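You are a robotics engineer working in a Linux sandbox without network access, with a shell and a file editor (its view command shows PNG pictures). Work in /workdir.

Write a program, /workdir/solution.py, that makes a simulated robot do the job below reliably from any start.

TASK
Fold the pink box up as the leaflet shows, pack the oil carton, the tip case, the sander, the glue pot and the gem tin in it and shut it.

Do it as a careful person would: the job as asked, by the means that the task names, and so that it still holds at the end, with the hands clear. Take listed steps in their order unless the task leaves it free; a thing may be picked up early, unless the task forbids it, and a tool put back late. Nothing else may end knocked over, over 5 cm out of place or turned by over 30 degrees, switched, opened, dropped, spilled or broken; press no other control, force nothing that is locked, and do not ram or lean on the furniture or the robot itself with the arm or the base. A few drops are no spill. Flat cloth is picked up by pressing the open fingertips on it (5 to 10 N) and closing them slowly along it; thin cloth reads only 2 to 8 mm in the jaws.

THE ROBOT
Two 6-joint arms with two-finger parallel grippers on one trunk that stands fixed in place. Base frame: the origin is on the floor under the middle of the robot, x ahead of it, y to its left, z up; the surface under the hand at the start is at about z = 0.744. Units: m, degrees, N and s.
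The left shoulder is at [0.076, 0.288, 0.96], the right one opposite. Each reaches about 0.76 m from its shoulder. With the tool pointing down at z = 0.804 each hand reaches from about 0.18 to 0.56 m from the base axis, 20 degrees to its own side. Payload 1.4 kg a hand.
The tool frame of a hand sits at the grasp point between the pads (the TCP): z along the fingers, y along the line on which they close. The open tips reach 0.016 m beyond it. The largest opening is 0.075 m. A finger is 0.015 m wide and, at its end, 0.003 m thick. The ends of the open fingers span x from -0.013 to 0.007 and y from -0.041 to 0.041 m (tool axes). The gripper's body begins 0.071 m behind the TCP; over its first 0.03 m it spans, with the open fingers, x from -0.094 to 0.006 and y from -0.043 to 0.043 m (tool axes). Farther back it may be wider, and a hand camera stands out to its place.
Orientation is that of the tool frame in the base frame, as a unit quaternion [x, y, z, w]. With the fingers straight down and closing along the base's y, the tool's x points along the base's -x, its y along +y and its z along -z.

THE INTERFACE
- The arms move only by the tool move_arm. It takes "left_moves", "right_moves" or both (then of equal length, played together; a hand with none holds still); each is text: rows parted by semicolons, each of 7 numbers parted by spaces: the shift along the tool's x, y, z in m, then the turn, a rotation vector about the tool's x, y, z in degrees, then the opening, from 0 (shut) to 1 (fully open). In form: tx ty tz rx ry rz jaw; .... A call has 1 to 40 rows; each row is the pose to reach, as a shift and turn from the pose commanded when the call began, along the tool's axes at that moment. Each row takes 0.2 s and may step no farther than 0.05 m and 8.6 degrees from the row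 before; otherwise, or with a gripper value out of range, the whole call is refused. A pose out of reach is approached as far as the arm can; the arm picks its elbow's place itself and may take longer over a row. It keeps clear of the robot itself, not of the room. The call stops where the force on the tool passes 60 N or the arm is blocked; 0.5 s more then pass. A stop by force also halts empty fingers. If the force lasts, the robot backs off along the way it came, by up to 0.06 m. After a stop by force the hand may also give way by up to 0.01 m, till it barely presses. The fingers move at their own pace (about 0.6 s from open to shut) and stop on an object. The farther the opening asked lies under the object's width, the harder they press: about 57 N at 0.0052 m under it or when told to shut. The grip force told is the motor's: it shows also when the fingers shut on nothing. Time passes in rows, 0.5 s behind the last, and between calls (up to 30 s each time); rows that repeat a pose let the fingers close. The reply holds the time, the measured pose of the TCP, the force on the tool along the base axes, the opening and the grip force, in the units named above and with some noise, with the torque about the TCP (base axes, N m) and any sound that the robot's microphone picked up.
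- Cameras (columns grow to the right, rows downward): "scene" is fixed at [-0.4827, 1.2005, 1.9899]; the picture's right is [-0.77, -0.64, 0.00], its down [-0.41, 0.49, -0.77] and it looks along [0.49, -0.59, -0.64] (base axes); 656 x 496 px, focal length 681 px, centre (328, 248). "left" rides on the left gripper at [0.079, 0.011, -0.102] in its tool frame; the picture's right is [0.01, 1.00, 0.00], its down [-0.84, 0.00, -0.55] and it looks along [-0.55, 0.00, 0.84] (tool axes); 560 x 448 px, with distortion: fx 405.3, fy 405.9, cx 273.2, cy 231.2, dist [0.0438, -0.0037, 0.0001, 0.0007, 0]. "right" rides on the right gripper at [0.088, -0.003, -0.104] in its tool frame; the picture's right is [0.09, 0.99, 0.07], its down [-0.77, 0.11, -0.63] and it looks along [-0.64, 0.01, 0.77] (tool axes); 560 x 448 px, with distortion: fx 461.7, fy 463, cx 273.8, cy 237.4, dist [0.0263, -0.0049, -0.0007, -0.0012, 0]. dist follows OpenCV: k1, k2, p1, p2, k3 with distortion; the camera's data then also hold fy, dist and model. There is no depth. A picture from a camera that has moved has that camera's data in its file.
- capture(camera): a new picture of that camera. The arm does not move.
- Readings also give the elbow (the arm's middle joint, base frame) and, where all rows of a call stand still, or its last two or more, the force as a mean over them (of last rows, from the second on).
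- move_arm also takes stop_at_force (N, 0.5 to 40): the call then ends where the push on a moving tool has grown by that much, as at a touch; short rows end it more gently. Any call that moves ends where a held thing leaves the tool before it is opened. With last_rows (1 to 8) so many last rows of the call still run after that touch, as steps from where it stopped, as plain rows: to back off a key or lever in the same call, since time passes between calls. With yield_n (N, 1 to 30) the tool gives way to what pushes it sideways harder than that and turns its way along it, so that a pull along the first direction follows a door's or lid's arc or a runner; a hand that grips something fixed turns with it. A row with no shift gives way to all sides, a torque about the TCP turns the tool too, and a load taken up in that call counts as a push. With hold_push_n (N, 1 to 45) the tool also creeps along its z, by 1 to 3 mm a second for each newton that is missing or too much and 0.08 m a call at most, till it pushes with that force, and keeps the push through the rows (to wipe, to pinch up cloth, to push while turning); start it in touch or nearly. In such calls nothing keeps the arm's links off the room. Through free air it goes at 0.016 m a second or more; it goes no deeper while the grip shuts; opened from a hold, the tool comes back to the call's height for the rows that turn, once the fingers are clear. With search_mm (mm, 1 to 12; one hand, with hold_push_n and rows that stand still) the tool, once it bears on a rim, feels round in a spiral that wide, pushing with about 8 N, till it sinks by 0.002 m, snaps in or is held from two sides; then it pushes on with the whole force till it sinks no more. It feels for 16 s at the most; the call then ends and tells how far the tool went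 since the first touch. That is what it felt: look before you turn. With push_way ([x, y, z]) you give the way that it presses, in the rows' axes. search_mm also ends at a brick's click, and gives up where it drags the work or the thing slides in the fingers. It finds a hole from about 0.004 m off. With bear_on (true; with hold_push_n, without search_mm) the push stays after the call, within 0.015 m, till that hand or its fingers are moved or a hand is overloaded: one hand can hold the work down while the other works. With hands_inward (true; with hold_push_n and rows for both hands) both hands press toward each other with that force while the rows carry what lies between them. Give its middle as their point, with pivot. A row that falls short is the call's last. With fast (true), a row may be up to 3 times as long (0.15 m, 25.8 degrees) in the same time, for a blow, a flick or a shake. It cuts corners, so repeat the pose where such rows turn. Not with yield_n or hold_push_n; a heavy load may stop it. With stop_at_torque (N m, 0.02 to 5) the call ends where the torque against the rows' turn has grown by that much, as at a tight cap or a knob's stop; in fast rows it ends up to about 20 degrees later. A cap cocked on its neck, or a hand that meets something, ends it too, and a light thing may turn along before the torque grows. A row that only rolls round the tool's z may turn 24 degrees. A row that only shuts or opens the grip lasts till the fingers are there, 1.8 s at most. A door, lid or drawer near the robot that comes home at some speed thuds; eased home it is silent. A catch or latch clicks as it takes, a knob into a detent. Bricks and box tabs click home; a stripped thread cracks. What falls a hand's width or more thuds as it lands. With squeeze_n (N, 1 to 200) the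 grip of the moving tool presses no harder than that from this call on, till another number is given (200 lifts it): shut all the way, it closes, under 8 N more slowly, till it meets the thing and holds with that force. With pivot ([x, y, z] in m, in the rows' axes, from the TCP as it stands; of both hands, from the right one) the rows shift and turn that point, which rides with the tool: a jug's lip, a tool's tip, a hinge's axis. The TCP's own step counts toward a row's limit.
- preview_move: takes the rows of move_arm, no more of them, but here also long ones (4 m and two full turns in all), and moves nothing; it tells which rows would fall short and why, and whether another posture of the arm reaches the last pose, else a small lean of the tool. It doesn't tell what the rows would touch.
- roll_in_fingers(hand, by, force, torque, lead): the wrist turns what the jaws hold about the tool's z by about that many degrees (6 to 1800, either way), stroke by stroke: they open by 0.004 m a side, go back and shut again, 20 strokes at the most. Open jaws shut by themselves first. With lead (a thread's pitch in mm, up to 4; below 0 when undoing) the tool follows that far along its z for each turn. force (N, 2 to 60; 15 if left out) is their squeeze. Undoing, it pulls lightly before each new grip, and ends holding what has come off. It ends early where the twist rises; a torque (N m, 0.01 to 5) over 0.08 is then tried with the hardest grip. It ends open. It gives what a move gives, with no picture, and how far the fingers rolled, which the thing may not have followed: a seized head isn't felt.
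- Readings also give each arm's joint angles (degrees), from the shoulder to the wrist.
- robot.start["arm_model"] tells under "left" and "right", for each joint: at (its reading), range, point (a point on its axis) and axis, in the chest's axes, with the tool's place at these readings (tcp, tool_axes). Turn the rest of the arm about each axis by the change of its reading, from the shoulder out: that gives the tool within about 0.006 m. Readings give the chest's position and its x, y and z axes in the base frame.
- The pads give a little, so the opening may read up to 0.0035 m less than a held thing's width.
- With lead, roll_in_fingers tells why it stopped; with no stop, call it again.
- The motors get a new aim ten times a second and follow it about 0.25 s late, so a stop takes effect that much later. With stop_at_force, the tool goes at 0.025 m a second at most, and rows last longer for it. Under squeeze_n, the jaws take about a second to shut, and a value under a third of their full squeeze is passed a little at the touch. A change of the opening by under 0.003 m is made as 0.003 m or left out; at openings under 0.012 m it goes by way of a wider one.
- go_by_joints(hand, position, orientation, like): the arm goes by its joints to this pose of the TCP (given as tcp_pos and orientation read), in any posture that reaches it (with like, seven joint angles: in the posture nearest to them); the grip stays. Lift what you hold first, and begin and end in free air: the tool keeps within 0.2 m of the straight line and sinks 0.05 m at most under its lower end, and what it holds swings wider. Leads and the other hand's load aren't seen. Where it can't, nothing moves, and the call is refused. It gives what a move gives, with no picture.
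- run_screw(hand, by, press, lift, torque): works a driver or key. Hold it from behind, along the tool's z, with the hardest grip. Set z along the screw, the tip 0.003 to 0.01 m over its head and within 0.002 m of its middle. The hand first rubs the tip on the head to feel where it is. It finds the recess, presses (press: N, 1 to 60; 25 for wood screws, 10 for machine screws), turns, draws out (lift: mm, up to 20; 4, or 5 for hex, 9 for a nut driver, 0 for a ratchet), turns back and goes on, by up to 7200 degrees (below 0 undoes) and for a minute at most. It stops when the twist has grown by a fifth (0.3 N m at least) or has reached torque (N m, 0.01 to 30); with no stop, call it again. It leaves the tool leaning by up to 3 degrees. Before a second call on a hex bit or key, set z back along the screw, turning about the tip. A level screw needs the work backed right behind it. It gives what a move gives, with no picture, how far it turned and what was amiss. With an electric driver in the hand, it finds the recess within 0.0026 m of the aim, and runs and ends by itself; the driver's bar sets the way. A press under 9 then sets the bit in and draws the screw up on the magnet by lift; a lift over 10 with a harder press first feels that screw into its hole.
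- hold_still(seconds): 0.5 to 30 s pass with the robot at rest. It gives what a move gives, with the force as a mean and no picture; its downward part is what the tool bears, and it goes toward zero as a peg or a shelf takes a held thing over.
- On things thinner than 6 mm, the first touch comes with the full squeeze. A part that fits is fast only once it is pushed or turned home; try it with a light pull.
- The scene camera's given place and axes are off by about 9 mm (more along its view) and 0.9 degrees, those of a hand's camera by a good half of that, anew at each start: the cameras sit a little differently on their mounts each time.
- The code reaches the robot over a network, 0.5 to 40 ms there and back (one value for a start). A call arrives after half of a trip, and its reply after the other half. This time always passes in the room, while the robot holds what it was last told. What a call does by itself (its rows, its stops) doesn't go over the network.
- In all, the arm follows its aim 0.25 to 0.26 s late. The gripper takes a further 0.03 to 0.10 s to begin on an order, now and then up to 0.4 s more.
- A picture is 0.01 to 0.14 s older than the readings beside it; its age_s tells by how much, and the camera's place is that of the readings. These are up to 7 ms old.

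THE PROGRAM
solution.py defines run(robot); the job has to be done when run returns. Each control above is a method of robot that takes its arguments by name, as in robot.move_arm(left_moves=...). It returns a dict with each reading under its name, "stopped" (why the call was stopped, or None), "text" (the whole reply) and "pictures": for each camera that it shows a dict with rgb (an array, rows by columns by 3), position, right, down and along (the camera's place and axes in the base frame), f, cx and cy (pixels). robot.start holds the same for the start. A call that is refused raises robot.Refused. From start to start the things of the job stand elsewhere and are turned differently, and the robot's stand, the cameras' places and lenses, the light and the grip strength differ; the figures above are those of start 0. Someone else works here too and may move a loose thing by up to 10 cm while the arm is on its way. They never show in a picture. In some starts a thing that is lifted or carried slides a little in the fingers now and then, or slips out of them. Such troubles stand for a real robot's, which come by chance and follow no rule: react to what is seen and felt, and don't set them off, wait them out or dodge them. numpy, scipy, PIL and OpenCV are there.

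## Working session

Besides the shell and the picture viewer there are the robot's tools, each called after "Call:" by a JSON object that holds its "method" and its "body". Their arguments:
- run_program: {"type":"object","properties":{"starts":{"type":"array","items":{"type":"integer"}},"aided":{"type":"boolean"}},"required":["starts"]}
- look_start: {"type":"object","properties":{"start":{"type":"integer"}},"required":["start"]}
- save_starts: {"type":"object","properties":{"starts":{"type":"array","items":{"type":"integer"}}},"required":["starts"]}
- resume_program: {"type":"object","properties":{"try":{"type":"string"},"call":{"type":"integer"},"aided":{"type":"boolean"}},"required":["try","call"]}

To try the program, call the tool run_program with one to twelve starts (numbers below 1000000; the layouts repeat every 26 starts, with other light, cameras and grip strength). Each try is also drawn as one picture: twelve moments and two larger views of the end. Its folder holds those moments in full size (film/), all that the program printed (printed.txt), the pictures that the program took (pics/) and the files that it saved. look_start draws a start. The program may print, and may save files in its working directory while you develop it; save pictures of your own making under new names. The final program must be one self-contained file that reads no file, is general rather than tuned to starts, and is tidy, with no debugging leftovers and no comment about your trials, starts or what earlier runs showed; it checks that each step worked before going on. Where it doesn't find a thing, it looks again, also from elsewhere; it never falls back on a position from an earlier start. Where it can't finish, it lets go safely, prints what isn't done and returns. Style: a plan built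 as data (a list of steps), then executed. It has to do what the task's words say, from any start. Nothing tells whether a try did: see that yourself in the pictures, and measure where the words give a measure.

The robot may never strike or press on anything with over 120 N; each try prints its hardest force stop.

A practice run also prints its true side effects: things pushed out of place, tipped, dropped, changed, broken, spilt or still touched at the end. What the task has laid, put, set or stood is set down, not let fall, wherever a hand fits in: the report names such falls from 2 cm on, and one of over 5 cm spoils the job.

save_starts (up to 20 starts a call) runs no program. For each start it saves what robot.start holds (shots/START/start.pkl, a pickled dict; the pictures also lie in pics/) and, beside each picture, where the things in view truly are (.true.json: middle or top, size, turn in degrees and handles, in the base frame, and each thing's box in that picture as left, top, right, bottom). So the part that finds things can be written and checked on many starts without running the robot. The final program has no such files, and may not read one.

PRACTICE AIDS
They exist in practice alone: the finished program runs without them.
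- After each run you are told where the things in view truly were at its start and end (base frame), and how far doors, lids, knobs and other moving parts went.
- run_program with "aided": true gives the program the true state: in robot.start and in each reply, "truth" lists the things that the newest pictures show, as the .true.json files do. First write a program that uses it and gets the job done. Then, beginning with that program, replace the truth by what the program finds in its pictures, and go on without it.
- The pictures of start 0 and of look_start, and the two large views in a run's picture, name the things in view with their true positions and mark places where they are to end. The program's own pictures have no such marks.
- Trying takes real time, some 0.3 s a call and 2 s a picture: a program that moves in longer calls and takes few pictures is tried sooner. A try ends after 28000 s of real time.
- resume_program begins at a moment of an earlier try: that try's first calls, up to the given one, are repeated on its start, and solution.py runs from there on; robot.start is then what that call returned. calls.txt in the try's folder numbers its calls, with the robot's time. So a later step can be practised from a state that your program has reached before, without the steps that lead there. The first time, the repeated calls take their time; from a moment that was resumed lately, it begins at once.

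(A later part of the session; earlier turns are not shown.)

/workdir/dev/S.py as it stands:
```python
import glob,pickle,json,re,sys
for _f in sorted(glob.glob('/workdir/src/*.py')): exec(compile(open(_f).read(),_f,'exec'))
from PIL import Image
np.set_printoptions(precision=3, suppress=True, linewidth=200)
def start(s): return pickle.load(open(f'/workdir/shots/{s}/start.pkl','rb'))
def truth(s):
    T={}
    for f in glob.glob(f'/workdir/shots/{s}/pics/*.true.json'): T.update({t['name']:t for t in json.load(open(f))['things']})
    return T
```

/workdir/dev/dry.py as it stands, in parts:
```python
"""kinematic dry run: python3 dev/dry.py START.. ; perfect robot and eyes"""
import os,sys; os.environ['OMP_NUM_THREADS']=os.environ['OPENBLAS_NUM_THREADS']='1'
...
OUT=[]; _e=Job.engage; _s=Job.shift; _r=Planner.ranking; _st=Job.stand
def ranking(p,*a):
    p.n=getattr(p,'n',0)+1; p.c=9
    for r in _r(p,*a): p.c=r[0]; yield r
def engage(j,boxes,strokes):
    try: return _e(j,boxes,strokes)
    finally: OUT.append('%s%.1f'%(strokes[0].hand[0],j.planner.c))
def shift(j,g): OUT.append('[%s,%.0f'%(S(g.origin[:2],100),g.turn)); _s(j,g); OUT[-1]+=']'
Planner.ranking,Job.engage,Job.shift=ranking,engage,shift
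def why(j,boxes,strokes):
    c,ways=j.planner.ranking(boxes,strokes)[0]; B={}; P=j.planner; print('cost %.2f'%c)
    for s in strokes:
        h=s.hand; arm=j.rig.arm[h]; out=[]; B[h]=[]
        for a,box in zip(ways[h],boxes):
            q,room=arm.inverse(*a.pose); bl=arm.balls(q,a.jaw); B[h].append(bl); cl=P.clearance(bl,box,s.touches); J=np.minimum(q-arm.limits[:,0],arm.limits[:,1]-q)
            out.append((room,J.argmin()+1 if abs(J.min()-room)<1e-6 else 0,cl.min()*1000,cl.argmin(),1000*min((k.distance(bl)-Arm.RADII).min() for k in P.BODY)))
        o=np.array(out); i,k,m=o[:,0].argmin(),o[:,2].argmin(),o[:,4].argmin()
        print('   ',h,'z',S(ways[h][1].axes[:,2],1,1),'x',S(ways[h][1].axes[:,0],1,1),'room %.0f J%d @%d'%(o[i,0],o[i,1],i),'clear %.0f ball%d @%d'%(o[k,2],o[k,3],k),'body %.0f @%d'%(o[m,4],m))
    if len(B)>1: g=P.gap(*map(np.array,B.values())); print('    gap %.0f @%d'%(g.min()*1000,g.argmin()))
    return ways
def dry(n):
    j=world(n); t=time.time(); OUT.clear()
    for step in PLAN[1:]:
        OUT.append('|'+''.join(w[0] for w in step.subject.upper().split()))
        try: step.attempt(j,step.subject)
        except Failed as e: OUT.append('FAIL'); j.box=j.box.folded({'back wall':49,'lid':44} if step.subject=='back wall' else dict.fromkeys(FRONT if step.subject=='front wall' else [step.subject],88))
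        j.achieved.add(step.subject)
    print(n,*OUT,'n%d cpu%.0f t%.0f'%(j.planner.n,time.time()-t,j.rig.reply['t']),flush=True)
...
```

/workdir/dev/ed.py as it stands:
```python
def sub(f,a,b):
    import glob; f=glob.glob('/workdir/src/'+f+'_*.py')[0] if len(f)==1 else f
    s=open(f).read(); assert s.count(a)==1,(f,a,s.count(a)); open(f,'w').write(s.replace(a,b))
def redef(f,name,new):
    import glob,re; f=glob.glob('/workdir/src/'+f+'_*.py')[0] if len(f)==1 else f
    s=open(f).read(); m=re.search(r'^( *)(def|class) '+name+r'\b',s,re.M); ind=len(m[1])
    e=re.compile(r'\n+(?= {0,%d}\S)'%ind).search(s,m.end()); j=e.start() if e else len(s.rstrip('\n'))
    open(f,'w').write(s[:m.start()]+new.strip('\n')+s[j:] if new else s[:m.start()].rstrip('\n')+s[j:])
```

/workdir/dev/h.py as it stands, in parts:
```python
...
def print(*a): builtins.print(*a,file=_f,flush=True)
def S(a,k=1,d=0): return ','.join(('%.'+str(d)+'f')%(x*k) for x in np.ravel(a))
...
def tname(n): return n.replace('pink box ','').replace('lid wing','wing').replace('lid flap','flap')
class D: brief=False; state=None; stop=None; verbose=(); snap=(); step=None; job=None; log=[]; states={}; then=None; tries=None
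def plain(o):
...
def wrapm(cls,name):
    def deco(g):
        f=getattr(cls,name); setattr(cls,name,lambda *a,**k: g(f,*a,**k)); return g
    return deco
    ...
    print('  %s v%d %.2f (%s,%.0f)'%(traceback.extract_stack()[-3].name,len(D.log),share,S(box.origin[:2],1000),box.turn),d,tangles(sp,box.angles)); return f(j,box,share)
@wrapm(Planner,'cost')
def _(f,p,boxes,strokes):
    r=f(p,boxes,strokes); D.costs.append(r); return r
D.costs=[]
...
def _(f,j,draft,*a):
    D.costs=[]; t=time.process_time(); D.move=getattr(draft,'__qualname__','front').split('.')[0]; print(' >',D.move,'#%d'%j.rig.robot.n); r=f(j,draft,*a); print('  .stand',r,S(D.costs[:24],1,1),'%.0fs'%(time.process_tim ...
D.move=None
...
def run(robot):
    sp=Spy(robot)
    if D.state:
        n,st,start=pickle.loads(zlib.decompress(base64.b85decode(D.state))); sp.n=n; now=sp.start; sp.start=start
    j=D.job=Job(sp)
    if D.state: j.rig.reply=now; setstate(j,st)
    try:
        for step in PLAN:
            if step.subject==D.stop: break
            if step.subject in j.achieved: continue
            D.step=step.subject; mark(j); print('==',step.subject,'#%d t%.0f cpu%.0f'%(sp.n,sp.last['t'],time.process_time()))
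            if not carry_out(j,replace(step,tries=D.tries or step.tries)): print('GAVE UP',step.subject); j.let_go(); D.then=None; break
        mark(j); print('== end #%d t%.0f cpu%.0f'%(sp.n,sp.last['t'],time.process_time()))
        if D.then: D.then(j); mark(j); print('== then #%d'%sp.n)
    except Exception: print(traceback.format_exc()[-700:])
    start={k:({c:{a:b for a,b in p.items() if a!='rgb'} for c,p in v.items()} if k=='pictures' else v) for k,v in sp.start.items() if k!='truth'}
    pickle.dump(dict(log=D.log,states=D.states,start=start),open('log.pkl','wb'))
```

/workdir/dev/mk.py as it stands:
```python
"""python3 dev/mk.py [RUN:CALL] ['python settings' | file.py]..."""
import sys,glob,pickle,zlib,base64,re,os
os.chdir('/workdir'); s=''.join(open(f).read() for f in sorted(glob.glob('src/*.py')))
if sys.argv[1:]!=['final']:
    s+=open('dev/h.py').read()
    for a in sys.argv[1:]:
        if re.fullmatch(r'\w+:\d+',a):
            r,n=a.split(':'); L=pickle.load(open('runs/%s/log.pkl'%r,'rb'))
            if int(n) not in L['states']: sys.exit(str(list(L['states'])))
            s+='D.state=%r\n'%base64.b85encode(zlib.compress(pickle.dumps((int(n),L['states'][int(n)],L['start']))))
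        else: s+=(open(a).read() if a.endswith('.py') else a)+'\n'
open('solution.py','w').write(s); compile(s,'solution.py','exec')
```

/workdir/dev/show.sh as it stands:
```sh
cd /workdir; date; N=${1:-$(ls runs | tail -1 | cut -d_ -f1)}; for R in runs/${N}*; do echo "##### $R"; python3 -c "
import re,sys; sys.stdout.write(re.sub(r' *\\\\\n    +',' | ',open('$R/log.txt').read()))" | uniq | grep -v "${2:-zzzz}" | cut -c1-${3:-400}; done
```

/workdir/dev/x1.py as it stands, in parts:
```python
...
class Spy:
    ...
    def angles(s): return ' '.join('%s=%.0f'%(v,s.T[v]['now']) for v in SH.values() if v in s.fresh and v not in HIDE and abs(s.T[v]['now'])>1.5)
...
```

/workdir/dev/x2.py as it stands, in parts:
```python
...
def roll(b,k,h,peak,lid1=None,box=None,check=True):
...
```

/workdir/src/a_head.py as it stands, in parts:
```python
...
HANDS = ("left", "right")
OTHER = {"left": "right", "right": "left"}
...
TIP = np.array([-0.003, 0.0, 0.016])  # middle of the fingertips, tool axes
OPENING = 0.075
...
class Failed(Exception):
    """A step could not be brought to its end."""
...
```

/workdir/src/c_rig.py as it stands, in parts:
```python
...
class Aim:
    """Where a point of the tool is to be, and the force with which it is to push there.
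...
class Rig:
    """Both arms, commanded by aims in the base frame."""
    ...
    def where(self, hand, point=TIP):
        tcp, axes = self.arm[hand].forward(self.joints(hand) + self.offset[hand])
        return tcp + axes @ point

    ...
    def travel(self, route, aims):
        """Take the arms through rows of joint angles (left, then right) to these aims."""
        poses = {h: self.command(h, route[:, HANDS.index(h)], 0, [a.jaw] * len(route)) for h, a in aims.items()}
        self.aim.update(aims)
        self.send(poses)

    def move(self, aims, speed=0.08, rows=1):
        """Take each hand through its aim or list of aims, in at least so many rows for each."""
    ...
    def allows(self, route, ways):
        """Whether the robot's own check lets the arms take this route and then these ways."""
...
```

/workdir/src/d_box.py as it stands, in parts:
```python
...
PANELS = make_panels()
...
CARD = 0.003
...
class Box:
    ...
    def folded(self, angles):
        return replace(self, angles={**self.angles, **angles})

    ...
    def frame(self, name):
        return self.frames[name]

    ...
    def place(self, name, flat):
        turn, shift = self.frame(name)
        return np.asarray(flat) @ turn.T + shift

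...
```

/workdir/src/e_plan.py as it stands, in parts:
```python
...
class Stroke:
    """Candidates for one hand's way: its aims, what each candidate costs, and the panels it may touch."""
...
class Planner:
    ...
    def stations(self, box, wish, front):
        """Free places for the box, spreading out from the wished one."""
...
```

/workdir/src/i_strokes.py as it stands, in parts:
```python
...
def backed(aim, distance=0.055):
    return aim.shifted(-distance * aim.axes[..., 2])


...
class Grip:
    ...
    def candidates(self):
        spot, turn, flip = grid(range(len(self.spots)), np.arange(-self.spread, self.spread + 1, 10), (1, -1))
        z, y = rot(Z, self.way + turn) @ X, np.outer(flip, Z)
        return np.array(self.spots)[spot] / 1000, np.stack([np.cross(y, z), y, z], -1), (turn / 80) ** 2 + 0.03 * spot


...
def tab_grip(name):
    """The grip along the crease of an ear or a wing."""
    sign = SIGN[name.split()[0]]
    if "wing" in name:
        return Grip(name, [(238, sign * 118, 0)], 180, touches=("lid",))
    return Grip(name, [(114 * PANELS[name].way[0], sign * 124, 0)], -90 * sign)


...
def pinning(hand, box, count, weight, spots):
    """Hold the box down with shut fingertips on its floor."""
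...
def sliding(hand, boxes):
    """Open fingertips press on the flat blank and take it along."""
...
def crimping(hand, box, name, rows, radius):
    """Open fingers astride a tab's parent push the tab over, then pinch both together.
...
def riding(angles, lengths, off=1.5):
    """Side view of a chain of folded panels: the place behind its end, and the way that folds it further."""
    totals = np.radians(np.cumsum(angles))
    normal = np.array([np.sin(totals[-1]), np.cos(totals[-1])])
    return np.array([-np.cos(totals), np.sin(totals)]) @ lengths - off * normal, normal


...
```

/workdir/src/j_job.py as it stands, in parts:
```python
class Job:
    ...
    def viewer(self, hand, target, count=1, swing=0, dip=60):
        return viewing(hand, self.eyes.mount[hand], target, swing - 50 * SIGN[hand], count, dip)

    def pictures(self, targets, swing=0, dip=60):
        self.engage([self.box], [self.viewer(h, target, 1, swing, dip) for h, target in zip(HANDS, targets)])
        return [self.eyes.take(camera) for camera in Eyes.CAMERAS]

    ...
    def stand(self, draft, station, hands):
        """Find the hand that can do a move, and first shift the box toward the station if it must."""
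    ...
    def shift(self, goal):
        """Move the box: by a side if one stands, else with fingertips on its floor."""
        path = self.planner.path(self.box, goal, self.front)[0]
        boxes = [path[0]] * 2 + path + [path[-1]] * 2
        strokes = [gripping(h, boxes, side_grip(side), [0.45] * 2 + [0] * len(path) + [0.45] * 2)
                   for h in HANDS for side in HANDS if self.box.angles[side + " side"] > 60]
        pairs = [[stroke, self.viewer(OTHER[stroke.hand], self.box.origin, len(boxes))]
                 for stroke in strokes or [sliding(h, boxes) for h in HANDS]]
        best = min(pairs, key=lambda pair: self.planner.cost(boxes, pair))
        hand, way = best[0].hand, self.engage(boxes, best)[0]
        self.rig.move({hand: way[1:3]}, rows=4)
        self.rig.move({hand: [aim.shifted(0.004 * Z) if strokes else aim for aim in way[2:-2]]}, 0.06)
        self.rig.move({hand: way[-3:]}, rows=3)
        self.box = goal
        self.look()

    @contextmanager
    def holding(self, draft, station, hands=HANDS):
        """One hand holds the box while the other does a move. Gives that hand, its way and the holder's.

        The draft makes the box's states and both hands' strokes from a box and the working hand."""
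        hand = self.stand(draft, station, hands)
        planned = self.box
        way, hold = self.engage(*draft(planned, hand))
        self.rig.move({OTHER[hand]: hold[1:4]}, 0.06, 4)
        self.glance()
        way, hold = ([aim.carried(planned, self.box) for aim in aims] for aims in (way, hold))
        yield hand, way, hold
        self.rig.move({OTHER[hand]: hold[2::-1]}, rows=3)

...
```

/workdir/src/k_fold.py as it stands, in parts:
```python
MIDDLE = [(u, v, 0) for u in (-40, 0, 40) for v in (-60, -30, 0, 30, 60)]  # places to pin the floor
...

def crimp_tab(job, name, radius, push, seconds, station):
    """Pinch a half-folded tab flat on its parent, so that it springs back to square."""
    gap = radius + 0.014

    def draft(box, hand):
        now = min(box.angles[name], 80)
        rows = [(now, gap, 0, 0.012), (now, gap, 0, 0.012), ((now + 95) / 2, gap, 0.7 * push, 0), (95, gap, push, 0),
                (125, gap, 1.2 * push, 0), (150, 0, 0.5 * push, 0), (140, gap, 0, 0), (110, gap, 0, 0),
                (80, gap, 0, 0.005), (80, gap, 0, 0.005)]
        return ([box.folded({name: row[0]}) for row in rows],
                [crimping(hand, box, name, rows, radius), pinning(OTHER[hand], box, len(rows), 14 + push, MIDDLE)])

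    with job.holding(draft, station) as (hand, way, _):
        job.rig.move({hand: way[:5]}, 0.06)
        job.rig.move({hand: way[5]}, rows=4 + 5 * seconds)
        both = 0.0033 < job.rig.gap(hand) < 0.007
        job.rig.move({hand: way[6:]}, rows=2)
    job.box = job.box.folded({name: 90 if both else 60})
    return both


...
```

Call:
{"method": "resume_program", "body": {"try": "074_start15", "call": 133, "aided": true}}

```text
start 15: the program ran to its end; ended at 428 s after 226 calls; force stops 0; side effects: none; picture: runs/075_start15/film.png
truly, at the start (base frame, m): pink box middle [0.407, 0.054, 0.741], turned -92.0 degrees; oil carton middle [0.534, -0.373, 0.757], turned 80.0 degrees; pink box inside top [0.409, 0.054, 0.742], turned -92.0 degrees; tip case middle [0.472, -0.321, 0.756], turned 96.0 degrees; sander middle [0.426, -0.288, 0.757], turned 80.0 degrees; glue pot middle [0.368, -0.253, 0.757], turned 171.0 degrees; gem tin middle [0.367, -0.18, 0.758], turned -13.0 degrees; pink box wall top middle [0.279, 0.059, 0.741], turned to -0.0 degrees (shut 90.0, open 0.0); pink box inner wall middle [0.252, 0.06, 0.741], turned to 0.0 degrees (shut 90.0, open 0.0); pink box front wall middle [0.307, 0.058, 0.741], turned to -0.0 degrees (shut 90.0, open 0.0); pink box right front ear middle [0.301, -0.063, 0.741], turned to -0.0 degrees (shut 90.0, open 0.0); kit goods board middle [0.444, -0.285, 0.744], turned -131.0 degrees; pink box right side middle [0.403, -0.066, 0.741], turned to 0.0 degrees (shut 90.0, open 0.0); pink box left front ear middle [0.309, 0.178, 0.741], turned to -0.0 degrees (shut 90.0, open 0.0); pink box left side middle [0.412, 0.175, 0.741], turned to 0.0 degrees (shut 90.0, open 0.0); pink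 box back wall middle [0.508, 0.051, 0.741], turned to -0.0 degrees (shut 90.0, open 0.0)
truly, at the end (base frame, m): pink box middle [0.408, 0.058, 0.741], turned -93.0 degrees; oil carton middle [0.534, -0.373, 0.757], turned 80.0 degrees; pink box inside top [0.41, 0.058, 0.742], turned -93.0 degrees; tip case middle [0.472, -0.321, 0.756], turned 96.0 degrees; sander middle [0.426, -0.288, 0.757], turned 80.0 degrees; glue pot middle [0.368, -0.253, 0.757], turned 171.0 degrees; gem tin middle [0.367, -0.18, 0.758], turned -13.0 degrees; pink box right side middle [0.402, -0.043, 0.765], turned to 80.4 degrees (shut 90.0, open 0.0); pink box right back ear middle [0.477, -0.02, 0.769], turned to 90.4 degrees (shut 90.0, open 0.0); pink box left front ear middle [0.338, 0.134, 0.77], turned to 89.4 degrees (shut 90.0, open 0.0); pink box right front ear middle [0.331, -0.01, 0.769], turned to 90.7 degrees (shut 90.0, open 0.0); pink box left side middle [0.413, 0.159, 0.764], turned to 78.7 degrees (shut 90.0, open 0.0); pink box left back ear middle [0.484, 0.129, 0.769], turned to 91.1 degrees (shut 90.0, open 0.0); pink box front wall middle [0.307, 0.063, 0.741], turned to 0.1 degrees (shut 90.0, open 0.0); pink box wall top middle [0.28, 0.065, 0.741], turned to -0.0 degrees (shut 90.0, open 0.0); pink box back wall middle [0.508, 0.052, 0.741], turned to -0.0 degrees (shut 90.0, open 0.0)
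truly, parts that move: pink box wall top turns from 90 (shut) to 0 (open) degrees: -0 at the start, -0 to -0 on the way, -0 at the end; pink box inner wall turns from 90 (shut) to 0 (open) degrees: 0 at the start, 0 to 0 on the way, -0 at the end; pink box front wall turns from 90 (shut) to 0 (open) degrees: -0 at the start, -0 to 0.1 on the way, 0.1 at the end; pink box right front ear turns from 90 (shut) to 0 (open) degrees: -0 at the start, -27.9 to 172 on the way, 90.7 at the end; pink box right side turns from 90 (shut) to 0 (open) degrees: 0 at the start, 0 to 146.6 on the way, 80.4 at the end; pink box left front ear turns from 90 (shut) to 0 (open) degrees: -0 at the start, -27.9 to 172 on the way, 89.4 at the end; pink box left side turns from 90 (shut) to 0 (open) degrees: 0 at the start, 0 to 146.7 on the way, 78.7 at the end; pink box back wall turns from 90 (shut) to 0 (open) degrees: -0 at the start, -0.1 to -0 on the way, -0 at the end
```

```bash
cd /workdir && bash dev/show.sh
```

```text
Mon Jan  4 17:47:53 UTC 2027
##### runs/075_start15
== right side #133 t127 cpu1
 > catch_side #133
  .stand right 6.0,0.2 1s
  .preview: the arm would meet the other arm
  glance v3 0.76 (402,53,-2) d -6,-1,0,-0.1 LS=85/86 LFE=-12/-13 LBE=-12/-13
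  glance v6 0.77 (402,52,-2) d -6,-2,0,-0.4 RS=6/5
  glance v9 0.61 (404,53,-2) d -5,-5,0,0.5 RS=15/21
  glance v12 0.63 (404,52,-2) d -5,-6,0,0.7 LS=82/86 RS=25/36
  look v15 0.82 (403,55,-3) d -5,-3,0,0.4 LS=86/86 RS=36/36
 > sweep_side #163
  .stand right 6.0,0.0 1s
  glance v18 0.74 (403,54,-3) d -5,-4,0,0.3 
  look v21 0.85 (403,56,-3) d -5,-2,0,0.5 RS=86/86 RFE=-13/-13 RBE=-13/-13
== right front ear #178 t198 cpu7
 > roll_tab #178
  .stand right 6.0,0.0 1s
  glance v24 0.78 (402,55,-3) d -6,-3,0,0.4 
  look v27 0.87 (402,54,-3) d -6,-3,0,0.3 RFE=35/35
 > crimp_tab #194
  .stand right 6.0,0.0 1s
  glance v30 0.77 (402,55,-3) d -6,-2,0,0.3 
  look v33 0.87 (403,54,-3) d -5,-4,0,0.1 RFE=91/91
== right back ear #209 t250 cpu14
 > roll_tab #209
  .stand right 6.0,0.0 1s
  glance v36 0.82 (402,56,-3) d -6,-2,0,0.2 
  look v39 0.88 (402,54,-3) d -6,-3,0,0.0 RBE=35/35
 > crimp_tab #225
  .stand right 6.0,0.0 1s
  glance v42 0.84 (403,55,-3) d -5,-2,0,-0.1 
  look v45 0.87 (403,54,-3) d -5,-3,0,-0.2 RS=81/80 RBE=90/90
== left front ear #240 t300 cpu18
 > roll_tab #240
  .stand left 0.0,6.0 1s
  glance v48 0.78 (403,55,-3) d -5,-2,1,-0.0 
  look v51 0.87 (403,55,-3) d -5,-2,1,-0.4 LFE=35/35
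 > crimp_tab #256
  .stand left 0.0,6.0 1s
  glance v54 0.79 (403,54,-3) d -5,-3,1,-0.1 
  look v57 0.88 (403,55,-3) d -5,-2,1,-0.3 LS=82/81 LFE=89/90
== left back ear #271 t350 cpu22
 > roll_tab #271
  .stand left 0.0,6.0 1s
  glance v60 0.81 (403,54,-3) d -5,-3,1,-0.2 
  look v63 0.86 (403,56,-3) d -5,-2,1,-0.2 LBE=36/35
 > crimp_tab #287
  .stand left 0.1,6.0 1s
  glance v66 0.80 (403,55,-3) d -5,-3,1,0.1 LFE=86/89
  look v69 0.86 (403,56,-3) d -5,-2,1,-0.2 LS=78/79 LFE=89/89 LBE=91/91
== front wall #302 t401 cpu27
 > front #302
  .stand left 0.8,1.1 0s
  .preview: the arm would meet the robot's body
front wall: the hands find no room
  look v72 0.86 (403,55,-3) d -5,-3,1,-0.1 
 > front #319
  .stand left 0.9,1.1 0s
  .preview: the arm would meet the robot's body
front wall: the hands find no room
  look v75 0.85 (403,55,-3) d -5,-3,1,-0.1 
 > front #336
  .stand left 0.9,1.1 0s
  .preview: the arm would meet the robot's body
front wall: the hands find no room
  look v78 0.84 (403,55,-3) d -5,-3,1,-0.1 
GAVE UP front wall
== end #359 t428 cpu31
```

```bash
cd /workdir && python3 - <<'E'
exec(open('dev/ed.py').read())
redef('j','engage','''    def choose(self, boxes, strokes):
        """Cost, route and ways of the best pair of candidates that the robot's own check allows."""
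        for cost, ways in islice(self.planner.ranking(boxes, strokes), 7):
            route, price = self.planner.route({h: way[0] for h, way in ways.items()}, boxes[0])
            if price < 2 and self.rig.allows(route, ways):
                return cost, route, ways
        return np.inf, None, None

    def engage(self, choice):
        """Bring the hands to the beginnings of the chosen ways."""
        _, route, ways = choice
        if not ways:
            raise Failed("the hands find no room")
        self.rig.travel(route, {h: way[0] for h, way in ways.items()})
        return next(iter(ways)), *ways.values()

    def cheapest(self, drafts):
        return min((self.choose(*draft) for draft in drafts), key=lambda choice: choice[0])''')
sub('j','self.engage([self.box], [self.viewer(h, target, 1, swing, dip) for h, target in zip(HANDS, targets)])','self.engage(self.choose([self.box], [self.viewer(h, target, 1, swing, dip) for h, target in zip(HANDS, targets)]))')
redef('j','stand','''    def stand(self, draft, station):
        """Choose how to do a move. If it can't be done well here, first shift the box toward the station."""
        choice = self.cheapest(draft(self.box, h) for h in HANDS)
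        least, goal = choice[0] - 0.5, None
        for count, box in enumerate(self.planner.stations(self.box, station, self.front) if least > 0.5 else ()):
            cost = self.cheapest(draft(box, h) for h in HANDS)[0]
            if cost < least:
                least, goal = cost, box
            if least < 0.6 + 0.1 * count:
                break
        if goal:
            self.shift(goal)
            return self.cheapest(draft(self.box, h) for h in HANDS)
        return choice''')
sub('j','''        pairs = [[stroke, self.viewer(OTHER[stroke.hand], self.box.origin, len(boxes))]
                 for stroke in strokes or [sliding(h, boxes) for h in HANDS]]
        best = min(pairs, key=lambda pair: self.planner.cost(boxes, pair))
        hand, way = best[0].hand, self.engage(boxes, best)[0]
''','''        hand, way, _ = self.engage(self.cheapest(
            (boxes, [stroke, self.viewer(OTHER[stroke.hand], self.box.origin, len(boxes))])
            for stroke in strokes or [sliding(h, boxes) for h in HANDS]))
''')
sub('j','def holding(self, draft, station, hands=HANDS):','def holding(self, draft, station):')
sub('j','''        hand = self.stand(draft, station, hands)
        planned = self.box
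        way, hold = self.engage(*draft(planned, hand))
''','''        hand, way, hold = self.engage(self.stand(draft, station))
        planned = self.box
''')
redef('e','cost','')
sub('a','partial\n','partial\nfrom itertools import islice\n')
redef('i','crimping','''def crimping(hand, boxes, name, rows, radius):
    """Open fingers astride a tab's parent push the tab over, then pinch both together.

    Each row: the room left to the tab and to the parent (none for the pinch), and the push."""
    panel, (flat, local, cost) = PANELS[name], tab_grip(name).candidates()
    flat = flat - np.outer((flat - panel.crease) @ panel.way, panel.way)
    z = np.arange(16, -44, -2)
    edges = (np.r_[np.c_[0 * z + 6, 0 * z, z], np.c_[0.82 * z - 21, 0 * z, z]] / 1000 - TIP) @ np.swapaxes(local, 1, 2)
    along, extent = (edges + flat[:, None]) @ panel.hinge, panel.outline @ panel.hinge
    lead, aims = np.where((along > extent.min()) & (along < extent.max()), edges @ panel.way, 1).min(1), []
    for box, (room, slack, push) in zip(boxes, rows):
        frame, (inward, up) = box.frame(panel.parent)[0], riding([box.angles[name]], [radius], room + CARD / 2)[0]
        gap = up + CARD / 2 + slack if slack else 0
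        at = flat - np.outer(inward + lead, panel.way) + (up - gap / 2 if gap else CARD) * Z
        aims.append(Aim(box.place(panel.parent, at), frame @ local, gap / OPENING, -push * frame @ panel.way))
    aims[0], aims[-1] = backed(aims[0]), backed(aims[-1])
    return Stroke(hand, aims, cost, (name, panel.parent))''')
redef('k','crimp_tab','''def crimp_tab(job, name, radius, push, seconds, station):
    """Pinch a half-folded tab flat on its parent, so that it springs back to square."""
    upright = {PANELS[name].parent: 95} if "ear" in name else {}

    def draft(box, hand):
        now = min(box.angles[name], 80)
        boxes = [box.folded({name: now})] * 2 + [box.folded({name: angle, **upright})
                                                 for angle in ((now + 95) / 2, 95, 125, 150, 140, 110, 80, 80)]
        rows = [(0.012, 0.014, 0), (0.012, 0.014, 0), (0, 0.012, 0.7 * push), (0, 0.006, push), (0, 0.004, 1.2 * push),
                (0, 0, 0.5 * push), (0, 0.002, 0), (0, 0.003, 0), (0.005, 0.012, 0), (0.005, 0.012, 0)]
        return boxes, [crimping(hand, boxes, name, rows, radius), pinning(OTHER[hand], box, len(rows), 14 + push, MIDDLE)]

    with job.holding(draft, station) as (hand, way, _):
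        job.rig.move({hand: way[:5]}, 0.06)
        job.rig.move({hand: way[5]}, rows=4 + 5 * seconds)
        both = 0.0033 < job.rig.gap(hand) < 0.007
        job.rig.move({hand: way[6:]}, rows=2)
    job.box = job.box.folded({name: 90 if both else 60})
    return both''')
sub('dev/h.py',"@wrapm(Planner,'cost')","@wrapm(Job,'choose')"); sub('dev/h.py','D.costs.append(r)','D.costs.append(r[0])')
sub('dev/h.py',"print('  .stand',r,S(D.costs[:24],1,1),","print('  .stand',list(r[2] or '-')[0],S(D.costs[:24],1,1).replace('inf','-'),'rej%d'%D.rej,")
sub('dev/h.py',"D.costs=[]; t=","D.costs=[]; D.rej=0; t="); sub('dev/h.py','class D: ','class D: rej=0; previews=[]; ')
sub('dev/h.py',"""            elif 'fall short' in r['text']: print('  .preview:',*set(re.findall(r'row \\d+: ([^;(]*)',r['text'])))""","""            else: D.rej+='fall short' in r['text']; D.previews.append((dict(D.job.rig.sent),kw,r['text']))""")
sub('dev/h.py','dict(log=D.log,','dict(previews=D.previews,log=D.log,')
s=open('dev/dry.py').read(); i=s.index('def engage'); k=s.index('def shift')
open('dev/dry.py','w').write(s[:i]+"def engage(j,c): OUT.append('%s%.1f'%(list(c[2] or '-')[0][0],c[0])); return _e(j,c)\n"+s[k:].replace('j.planner.ranking(boxes,strokes)[0]','next(j.planner.ranking(boxes,strokes))'))
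E
python3 dev/mk.py 075_start15:302 'D.tries=2'
```

```text
(no output)
```

Call:
{"method": "resume_program", "body": {"try": "075_start15", "call": 302, "aided": true}}

```text
start 15: the program ran to its end; ended at 701 s after 205 calls; force stops 0; side effects: none; picture: runs/076_start15/film.png
truly, at the start (base frame, m): pink box middle [0.407, 0.054, 0.741], turned -92.0 degrees; oil carton middle [0.534, -0.373, 0.757], turned 80.0 degrees; pink box inside top [0.409, 0.054, 0.742], turned -92.0 degrees; tip case middle [0.472, -0.321, 0.756], turned 96.0 degrees; sander middle [0.426, -0.288, 0.757], turned 80.0 degrees; glue pot middle [0.368, -0.253, 0.757], turned 171.0 degrees; gem tin middle [0.367, -0.18, 0.758], turned -13.0 degrees; pink box wall top middle [0.279, 0.059, 0.741], turned to -0.0 degrees (shut 90.0, open 0.0); pink box inner wall middle [0.252, 0.06, 0.741], turned to 0.0 degrees (shut 90.0, open 0.0); pink box front wall middle [0.307, 0.058, 0.741], turned to -0.0 degrees (shut 90.0, open 0.0); pink box right front ear middle [0.301, -0.063, 0.741], turned to -0.0 degrees (shut 90.0, open 0.0); kit goods board middle [0.444, -0.285, 0.744], turned -131.0 degrees; pink box right side middle [0.403, -0.066, 0.741], turned to 0.0 degrees (shut 90.0, open 0.0); pink box left front ear middle [0.309, 0.178, 0.741], turned to -0.0 degrees (shut 90.0, open 0.0); pink box left side middle [0.412, 0.175, 0.741], turned to 0.0 degrees (shut 90.0, open 0.0); pink box back wall middle [0.508, 0.051, 0.741], turned to -0.0 degrees (shut 90.0, open 0.0)
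truly, at the end (base frame, m): pink box middle [0.335, 0.05, 0.741], turned -97.0 degrees; oil carton middle [0.534, -0.373, 0.757], turned 80.0 degrees; pink box inside top [0.336, 0.05, 0.742], turned -97.0 degrees; tip case middle [0.472, -0.321, 0.756], turned 96.0 degrees; sander middle [0.426, -0.288, 0.757], turned 80.0 degrees; glue pot middle [0.368, -0.253, 0.757], turned 171.0 degrees; gem tin middle [0.367, -0.18, 0.758], turned -13.0 degrees; pink box lid flap middle [0.436, 0.037, 0.939], turned to -1.4 degrees (shut 90.0, open 0.0); pink box right lid wing middle [0.425, -0.072, 0.851], turned to 1.4 degrees (shut 90.0, open 0.0); pink box lid middle [0.439, 0.037, 0.848], turned to 43.5 degrees (shut 90.0, open 0.0); pink box left lid wing middle [0.433, 0.136, 0.851], turned to 74.0 degrees (shut 90.0, open 0.0); pink box left side middle [0.346, 0.146, 0.765], turned to 89.6 degrees (shut 90.0, open 0.0); pink box wall top middle [0.262, 0.059, 0.789], turned to 79.7 degrees (shut 90.0, open 0.0); pink box right side middle [0.323, -0.045, 0.765], turned to 91.4 degrees (shut 90.0, open 0.0); pink box right back ear middle [0.399, -0.027, 0.764], turned to 90.1 degrees (shut 90.0, open 0.0); pink box inner wall middle [0.265, 0.058, 0.766], turned to 99.3 degrees (shut 90.0, open 0.0)
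truly, parts that move: pink box wall top turns from 90 (shut) to 0 (open) degrees: -0 at the start, -0 to 82.6 on the way, 79.7 at the end; pink box inner wall turns from 90 (shut) to 0 (open) degrees: 0 at the start, 0 to 109.7 on the way, 99.3 at the end; pink box front wall turns from 90 (shut) to 0 (open) degrees: -0 at the start, -5 to 91.4 on the way, 89.5 at the end; pink box right front ear turns from 90 (shut) to 0 (open) degrees: -0 at the start, -27.9 to 172 on the way, 89.6 at the end; pink box right side turns from 90 (shut) to 0 (open) degrees: 0 at the start, 0 to 146.6 on the way, 91.4 at the end; pink box left front ear turns from 90 (shut) to 0 (open) degrees: -0 at the start, -12.8 to 172 on the way, 89.6 at the end; pink box left side turns from 90 (shut) to 0 (open) degrees: 0 at the start, 0 to 90.2 on the way, 89.6 at the end; pink box back wall turns from 90 (shut) to 0 (open) degrees: -0 at the start, -1.1 to 90.5 on the way, 48.8 at the end
```

```bash
cd /workdir && bash dev/show.sh
```

```text
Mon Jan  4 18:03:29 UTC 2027
##### runs/076_start15
== front wall #302 t401 cpu1
 > front #302
  shift to 460,80 -10
  look v3 0.86 (458,79,-10) d -5,-1,1,-0.0 LS=79/79 RS=80/80 LFE=89/89 RFE=90/91 LBE=92/91 RBE=90/90
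  .stand left -,-,0.2,0.3,0.0,3.3,-,0.0,0.0,0.2,0.3 rej15 12s
  glance v6 0.80 (458,76,-10) d -4,-1,1,-0.1 RS=89/90
  look v9 0.85 (460,69,-12) d -4,-1,1,-0.5 RS=81/82 FW=37/35
 > front #348
  .stand left 0.3,0.4 rej0 1s
  glance v12 0.78 (460,66,-12) d -4,-1,0,0.2 RS=89/90
  !! 369 heard: click, click
  look v15 0.89 (457,59,-12) d -6,-2,0,0.1 LS=90/89 FW=90/90 WT=90/82 IW=90/97
== back wall #377 t500 cpu15
 > raise_back #377
  shift to 400,180 -40
  look v18 0.92 (400,180,-41) d -6,0,0,-0.7 
  .stand right -,3.1,-,2.8,-,3.0,2.0,5.2,-,2.5,-,-,-,-,-,-,-,4.3,-,1.4,0.0,0.2,-,0.1 rej10 13s
  glance v21 0.95 (399,180,-40) d -5,-3,0,0.1 
  look v24 0.93 (398,181,-40) d -7,-1,1,-0.6 BW=45/44 LID=20/22
 > crease_lid #423
  .stand right -,0.9 rej0 1s
  glance v27 0.83 (397,181,-39) d -5,-3,1,-0.3 RBE=87/90 IW=90/100
  look v30 0.90 (397,183,-38) d -6,-1,1,-0.5 LBE=89/91 WT=90/80 BW=48/49 LID=43/44
== left wing #439 t594 cpu31
 > roll_tab #439
  shift to 320,60 0
  look v33 0.89 (318,55,-1) d -6,-3,1,-0.6 
  .stand left -,-,0.9,-,1.0,-,2.9,-,-,-,1.0,-,0.3,-,-,0.1,0.0,1.0,- rej1 7s
  glance v36 0.80 (319,57,-0) d -5,-1,1,-0.1 
  look v39 0.90 (319,57,-0) d -6,-2,1,-0.3 RBE=90/? LID=39/41 LW=74/74
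 > crimp_tab #471
  .stand left 0.4,- rej0 1s
  glance v42 0.79 (319,58,-0) d -6,-1,0,-0.3 
  look v45 0.91 (319,56,-0) d -6,-3,0,-0.4 
 > crimp_tab #486
  .stand left 0.3,- rej0 1s
  glance v48 0.82 (319,58,-0) d -6,-1,0,-0.4 LID=42/44 LW=77/74
  !! 495 the right forearm leant on something, up to 6 N
  look v51 0.87 (328,47,-7) d -7,-3,0,-0.1 LW=75/74
GAVE UP left wing
== end #507 t701 cpu44
```

```bash
cd /workdir
python3 dev/mk.py 076_start15:471 'D.tries=1; D.verbose=("crimp_tab",); D.snap=("hand","scene")'
```

```text
(no output)
```

Call:
{"method": "resume_program", "body": {"try": "076_start15", "call": 471, "aided": true}}

```text
start 15: the program ran to its end; ended at 768 s after 159 calls; force stops 0; side effects: none; picture: runs/077_start15/film.png
truly, at the start (base frame, m): pink box middle [0.407, 0.054, 0.741], turned -92.0 degrees; oil carton middle [0.534, -0.373, 0.757], turned 80.0 degrees; pink box inside top [0.409, 0.054, 0.742], turned -92.0 degrees; tip case middle [0.472, -0.321, 0.756], turned 96.0 degrees; sander middle [0.426, -0.288, 0.757], turned 80.0 degrees; glue pot middle [0.368, -0.253, 0.757], turned 171.0 degrees; gem tin middle [0.367, -0.18, 0.758], turned -13.0 degrees; pink box wall top middle [0.279, 0.059, 0.741], turned to -0.0 degrees (shut 90.0, open 0.0); pink box inner wall middle [0.252, 0.06, 0.741], turned to 0.0 degrees (shut 90.0, open 0.0); pink box front wall middle [0.307, 0.058, 0.741], turned to -0.0 degrees (shut 90.0, open 0.0); pink box right front ear middle [0.301, -0.063, 0.741], turned to -0.0 degrees (shut 90.0, open 0.0); kit goods board middle [0.444, -0.285, 0.744], turned -131.0 degrees; pink box right side middle [0.403, -0.066, 0.741], turned to 0.0 degrees (shut 90.0,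 open 0.0); pink box left front ear middle [0.309, 0.178, 0.741], turned to -0.0 degrees (shut 90.0, open 0.0); pink box left side middle [0.412, 0.175, 0.741], turned to 0.0 degrees (shut 90.0, open 0.0); pink box back wall middle [0.508, 0.051, 0.741], turned to -0.0 degrees (shut 90.0, open 0.0)
truly, at the end (base frame, m): pink box middle [0.377, 0.006, 0.741], turned -92.0 degrees; oil carton middle [0.534, -0.373, 0.757], turned 80.0 degrees; pink box inside top [0.379, 0.006, 0.742], turned -92.0 degrees; tip case middle [0.472, -0.321, 0.756], turned 96.0 degrees; sander middle [0.426, -0.288, 0.757], turned 80.0 degrees; glue pot middle [0.368, -0.253, 0.757], turned 171.0 degrees; gem tin middle [0.367, -0.18, 0.758], turned -13.0 degrees; pink box lid flap middle [0.476, 0.002, 0.94], turned to -1.2 degrees (shut 90.0, open 0.0); pink box right lid wing middle [0.459, -0.094, 0.851], turned to 74.1 degrees (shut 90.0, open 0.0); pink box left lid wing middle [0.466, 0.094, 0.851], turned to 94.2 degrees (shut 90.0, open 0.0); pink box lid middle [0.481, 0.002, 0.849], turned to 44.0 degrees (shut 90.0, open 0.0); pink box wall top middle [0.304, 0.009, 0.789], turned to 79.7 degrees (shut 90.0, open 0.0); pink box right side middle [0.374, -0.09, 0.765], turned to 91.3 degrees (shut 90.0, open 0.0); pink box inner wall middle [0.308, 0.009, 0.766], turned to 99.3 degrees (shut 90.0, open 0.0); pink box front wall middle [0.301, 0.009, 0.765], turned to 89.5 degrees (shut 90.0, open 0.0); pink box right back ear middle [0.448, -0.065, 0.764], turned to 90.0 degrees (shut 90.0, open 0.0)
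truly, parts that move: pink box wall top turns from 90 (shut) to 0 (open) degrees: -0 at the start, -0 to 82.6 on the way, 79.7 at the end; pink box inner wall turns from 90 (shut) to 0 (open) degrees: 0 at the start, 0 to 109.7 on the way, 99.3 at the end; pink box front wall turns from 90 (shut) to 0 (open) degrees: -0 at the start, -5 to 91.4 on the way, 89.5 at the end; pink box right front ear turns from 90 (shut) to 0 (open) degrees: -0 at the start, -0 to 112.1 on the way, 89.6 at the end; pink box right side turns from 90 (shut) to 0 (open) degrees: 0 at the start, 0 to 91.9 on the way, 91.3 at the end; pink box left front ear turns from 90 (shut) to 0 (open) degrees: -0 at the start, -0 to 99.3 on the way, 89.6 at the end; pink box left side turns from 90 (shut) to 0 (open) degrees: 0 at the start, 0 to 89.7 on the way, 89.6 at the end; pink box back wall turns from 90 (shut) to 0 (open) degrees: -0 at the start, -1.1 to 54.6 on the way, 49.4 at the end
```

```bash
cd /workdir && bash dev/show.sh; python3 dev/V.py 077_start15 4 0.7 9 11 13 15 17 19 12 18
```

```text
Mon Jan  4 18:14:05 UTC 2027
##### runs/077_start15
== left wing #471 t650 cpu1
 > crimp_tab #471
  .stand left 0.4,- rej0 1s
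    476 r -40,-0,13 e-3,-1,-2 g0.0 LS=90 RS=91 LFE=90 RFE=90 LBE=91 RBE=90 FW=90 WT=80 IW=99 BW=47 LW=74
    479 r -40,-0,1 e-3,-2,3 g0.0 
    482 r -40,-0,1 e-3,-4,-1 g0.0 
  glance v9 0.80 (319,57,-0) d -6,-2,0,-0.3 LS=90/90 RS=90/91 LFE=90/90 RFE=90/90 LBE=89/91 RBE=88/90 FW=90/90 WT=90/80 IW=90/99 BW=47/47 LID=41/41 LW=77/74
    488 l 112,155,191 e1,-0,-1 g34.8 LID=41
    491 l 111,119,149 e-1,-0,-2 g34.8 
    494 l 108,104,149 e0,-5,5 g37.5 BW=51 LW=85
    497 l 105,99,149 e-3,-11,6 g31.6 BW=47 LW=98
    500 l 105,87,149 e-3,-14,12 g25.9 LID=44 LW=117
    503 l 110,80,149 e1,-7,10 g3.8 BW=43 LID=49 LW=172
    506 l 106,82,149 e1,-5,6 g20.0 LW=131
    509 l 104,93,150 e0,-3,5 g27.3 LW=99
    512 l 108,110,149 e-1,-0,-1 g36.5 LID=43 LW=94
    515 l 110,146,191 e-1,1,1 g36.5 
    518 r -40,-0,1 e-3,-3,3 g0.0 
    521 r -40,-0,13 e-1,-1,0 g0.0 
    524 r -40,-0,72 e1,-1,1 g0.0 
  look v38 0.84 (320,54,-2) d -6,-4,0,-0.6 BW=45/43 LW=96/94
== right wing #529 t683 cpu3
 > roll_tab #529
  shift to 360,0 -10
  look v41 0.84 (359,-4,-10) d -6,-2,0,-0.2 
  .stand right -,2.4,-,2.3,-,1.8,-,-,-,-,-,-,-,-,-,-,-,-,-,-,-,-,-,- rej2 7s
  glance v44 0.75 (360,-4,-10) d -5,-2,0,-0.2 
  look v47 0.85 (359,-4,-10) d -6,-2,0,-0.4 LID=38/40 RW=75/74
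 > crimp_tab #562
  .stand right -,0.5 rej0 1s
    567 l -40,60,13 e-1,1,-1 g0.0 RW=74
    570 l -40,60,1 e1,-0,2 g0.0 
    573 l -40,60,1 e0,-1,-1 g0.0 
  glance v56 0.80 (360,-5,-10) d -5,-3,0,0.1 
    579 r 124,-155,189 e-1,1,-1 g35.4 
    582 r 120,-119,147 e-1,-0,-3 g35.4 LID=40
    585 r 117,-104,148 e-0,6,4 g38.3 BW=51 LID=43
    588 r 113,-99,148 e2,9,8 g31.3 
    591 r 114,-87,148 e4,13,12 g26.2 BW=55
    594 r 119,-80,147 e-0,12,7 g0.0 BW=52
    597 r 115,-82,148 e1,2,1 g20.3 LID=46
    600 r 112,-93,148 e-1,0,0 g28.1 
    603 r 117,-110,148 e-1,0,-1 g35.9 
    606 r 121,-146,190 e-1,1,-0 g35.9 
    609 l -40,60,1 e2,3,2 g0.0 
    612 l -40,60,13 e1,2,0 g0.0 
    615 l -40,60,72 e1,2,1 g0.0 
  look v85 0.84 (371,5,-2) d -6,-1,0,-0.1 BW=52/? LID=41/44
GAVE UP right wing
    625 l -54,34,245 e-0,1,1 g75.1 r -24,-95,236 e-0,-0,0 g74.8 
    628 l -64,34,304 e20,-23,-1 g75.1 r -30,-137,278 e-0,0,-0 g74.8 
== end #630 t768 cpu13
```

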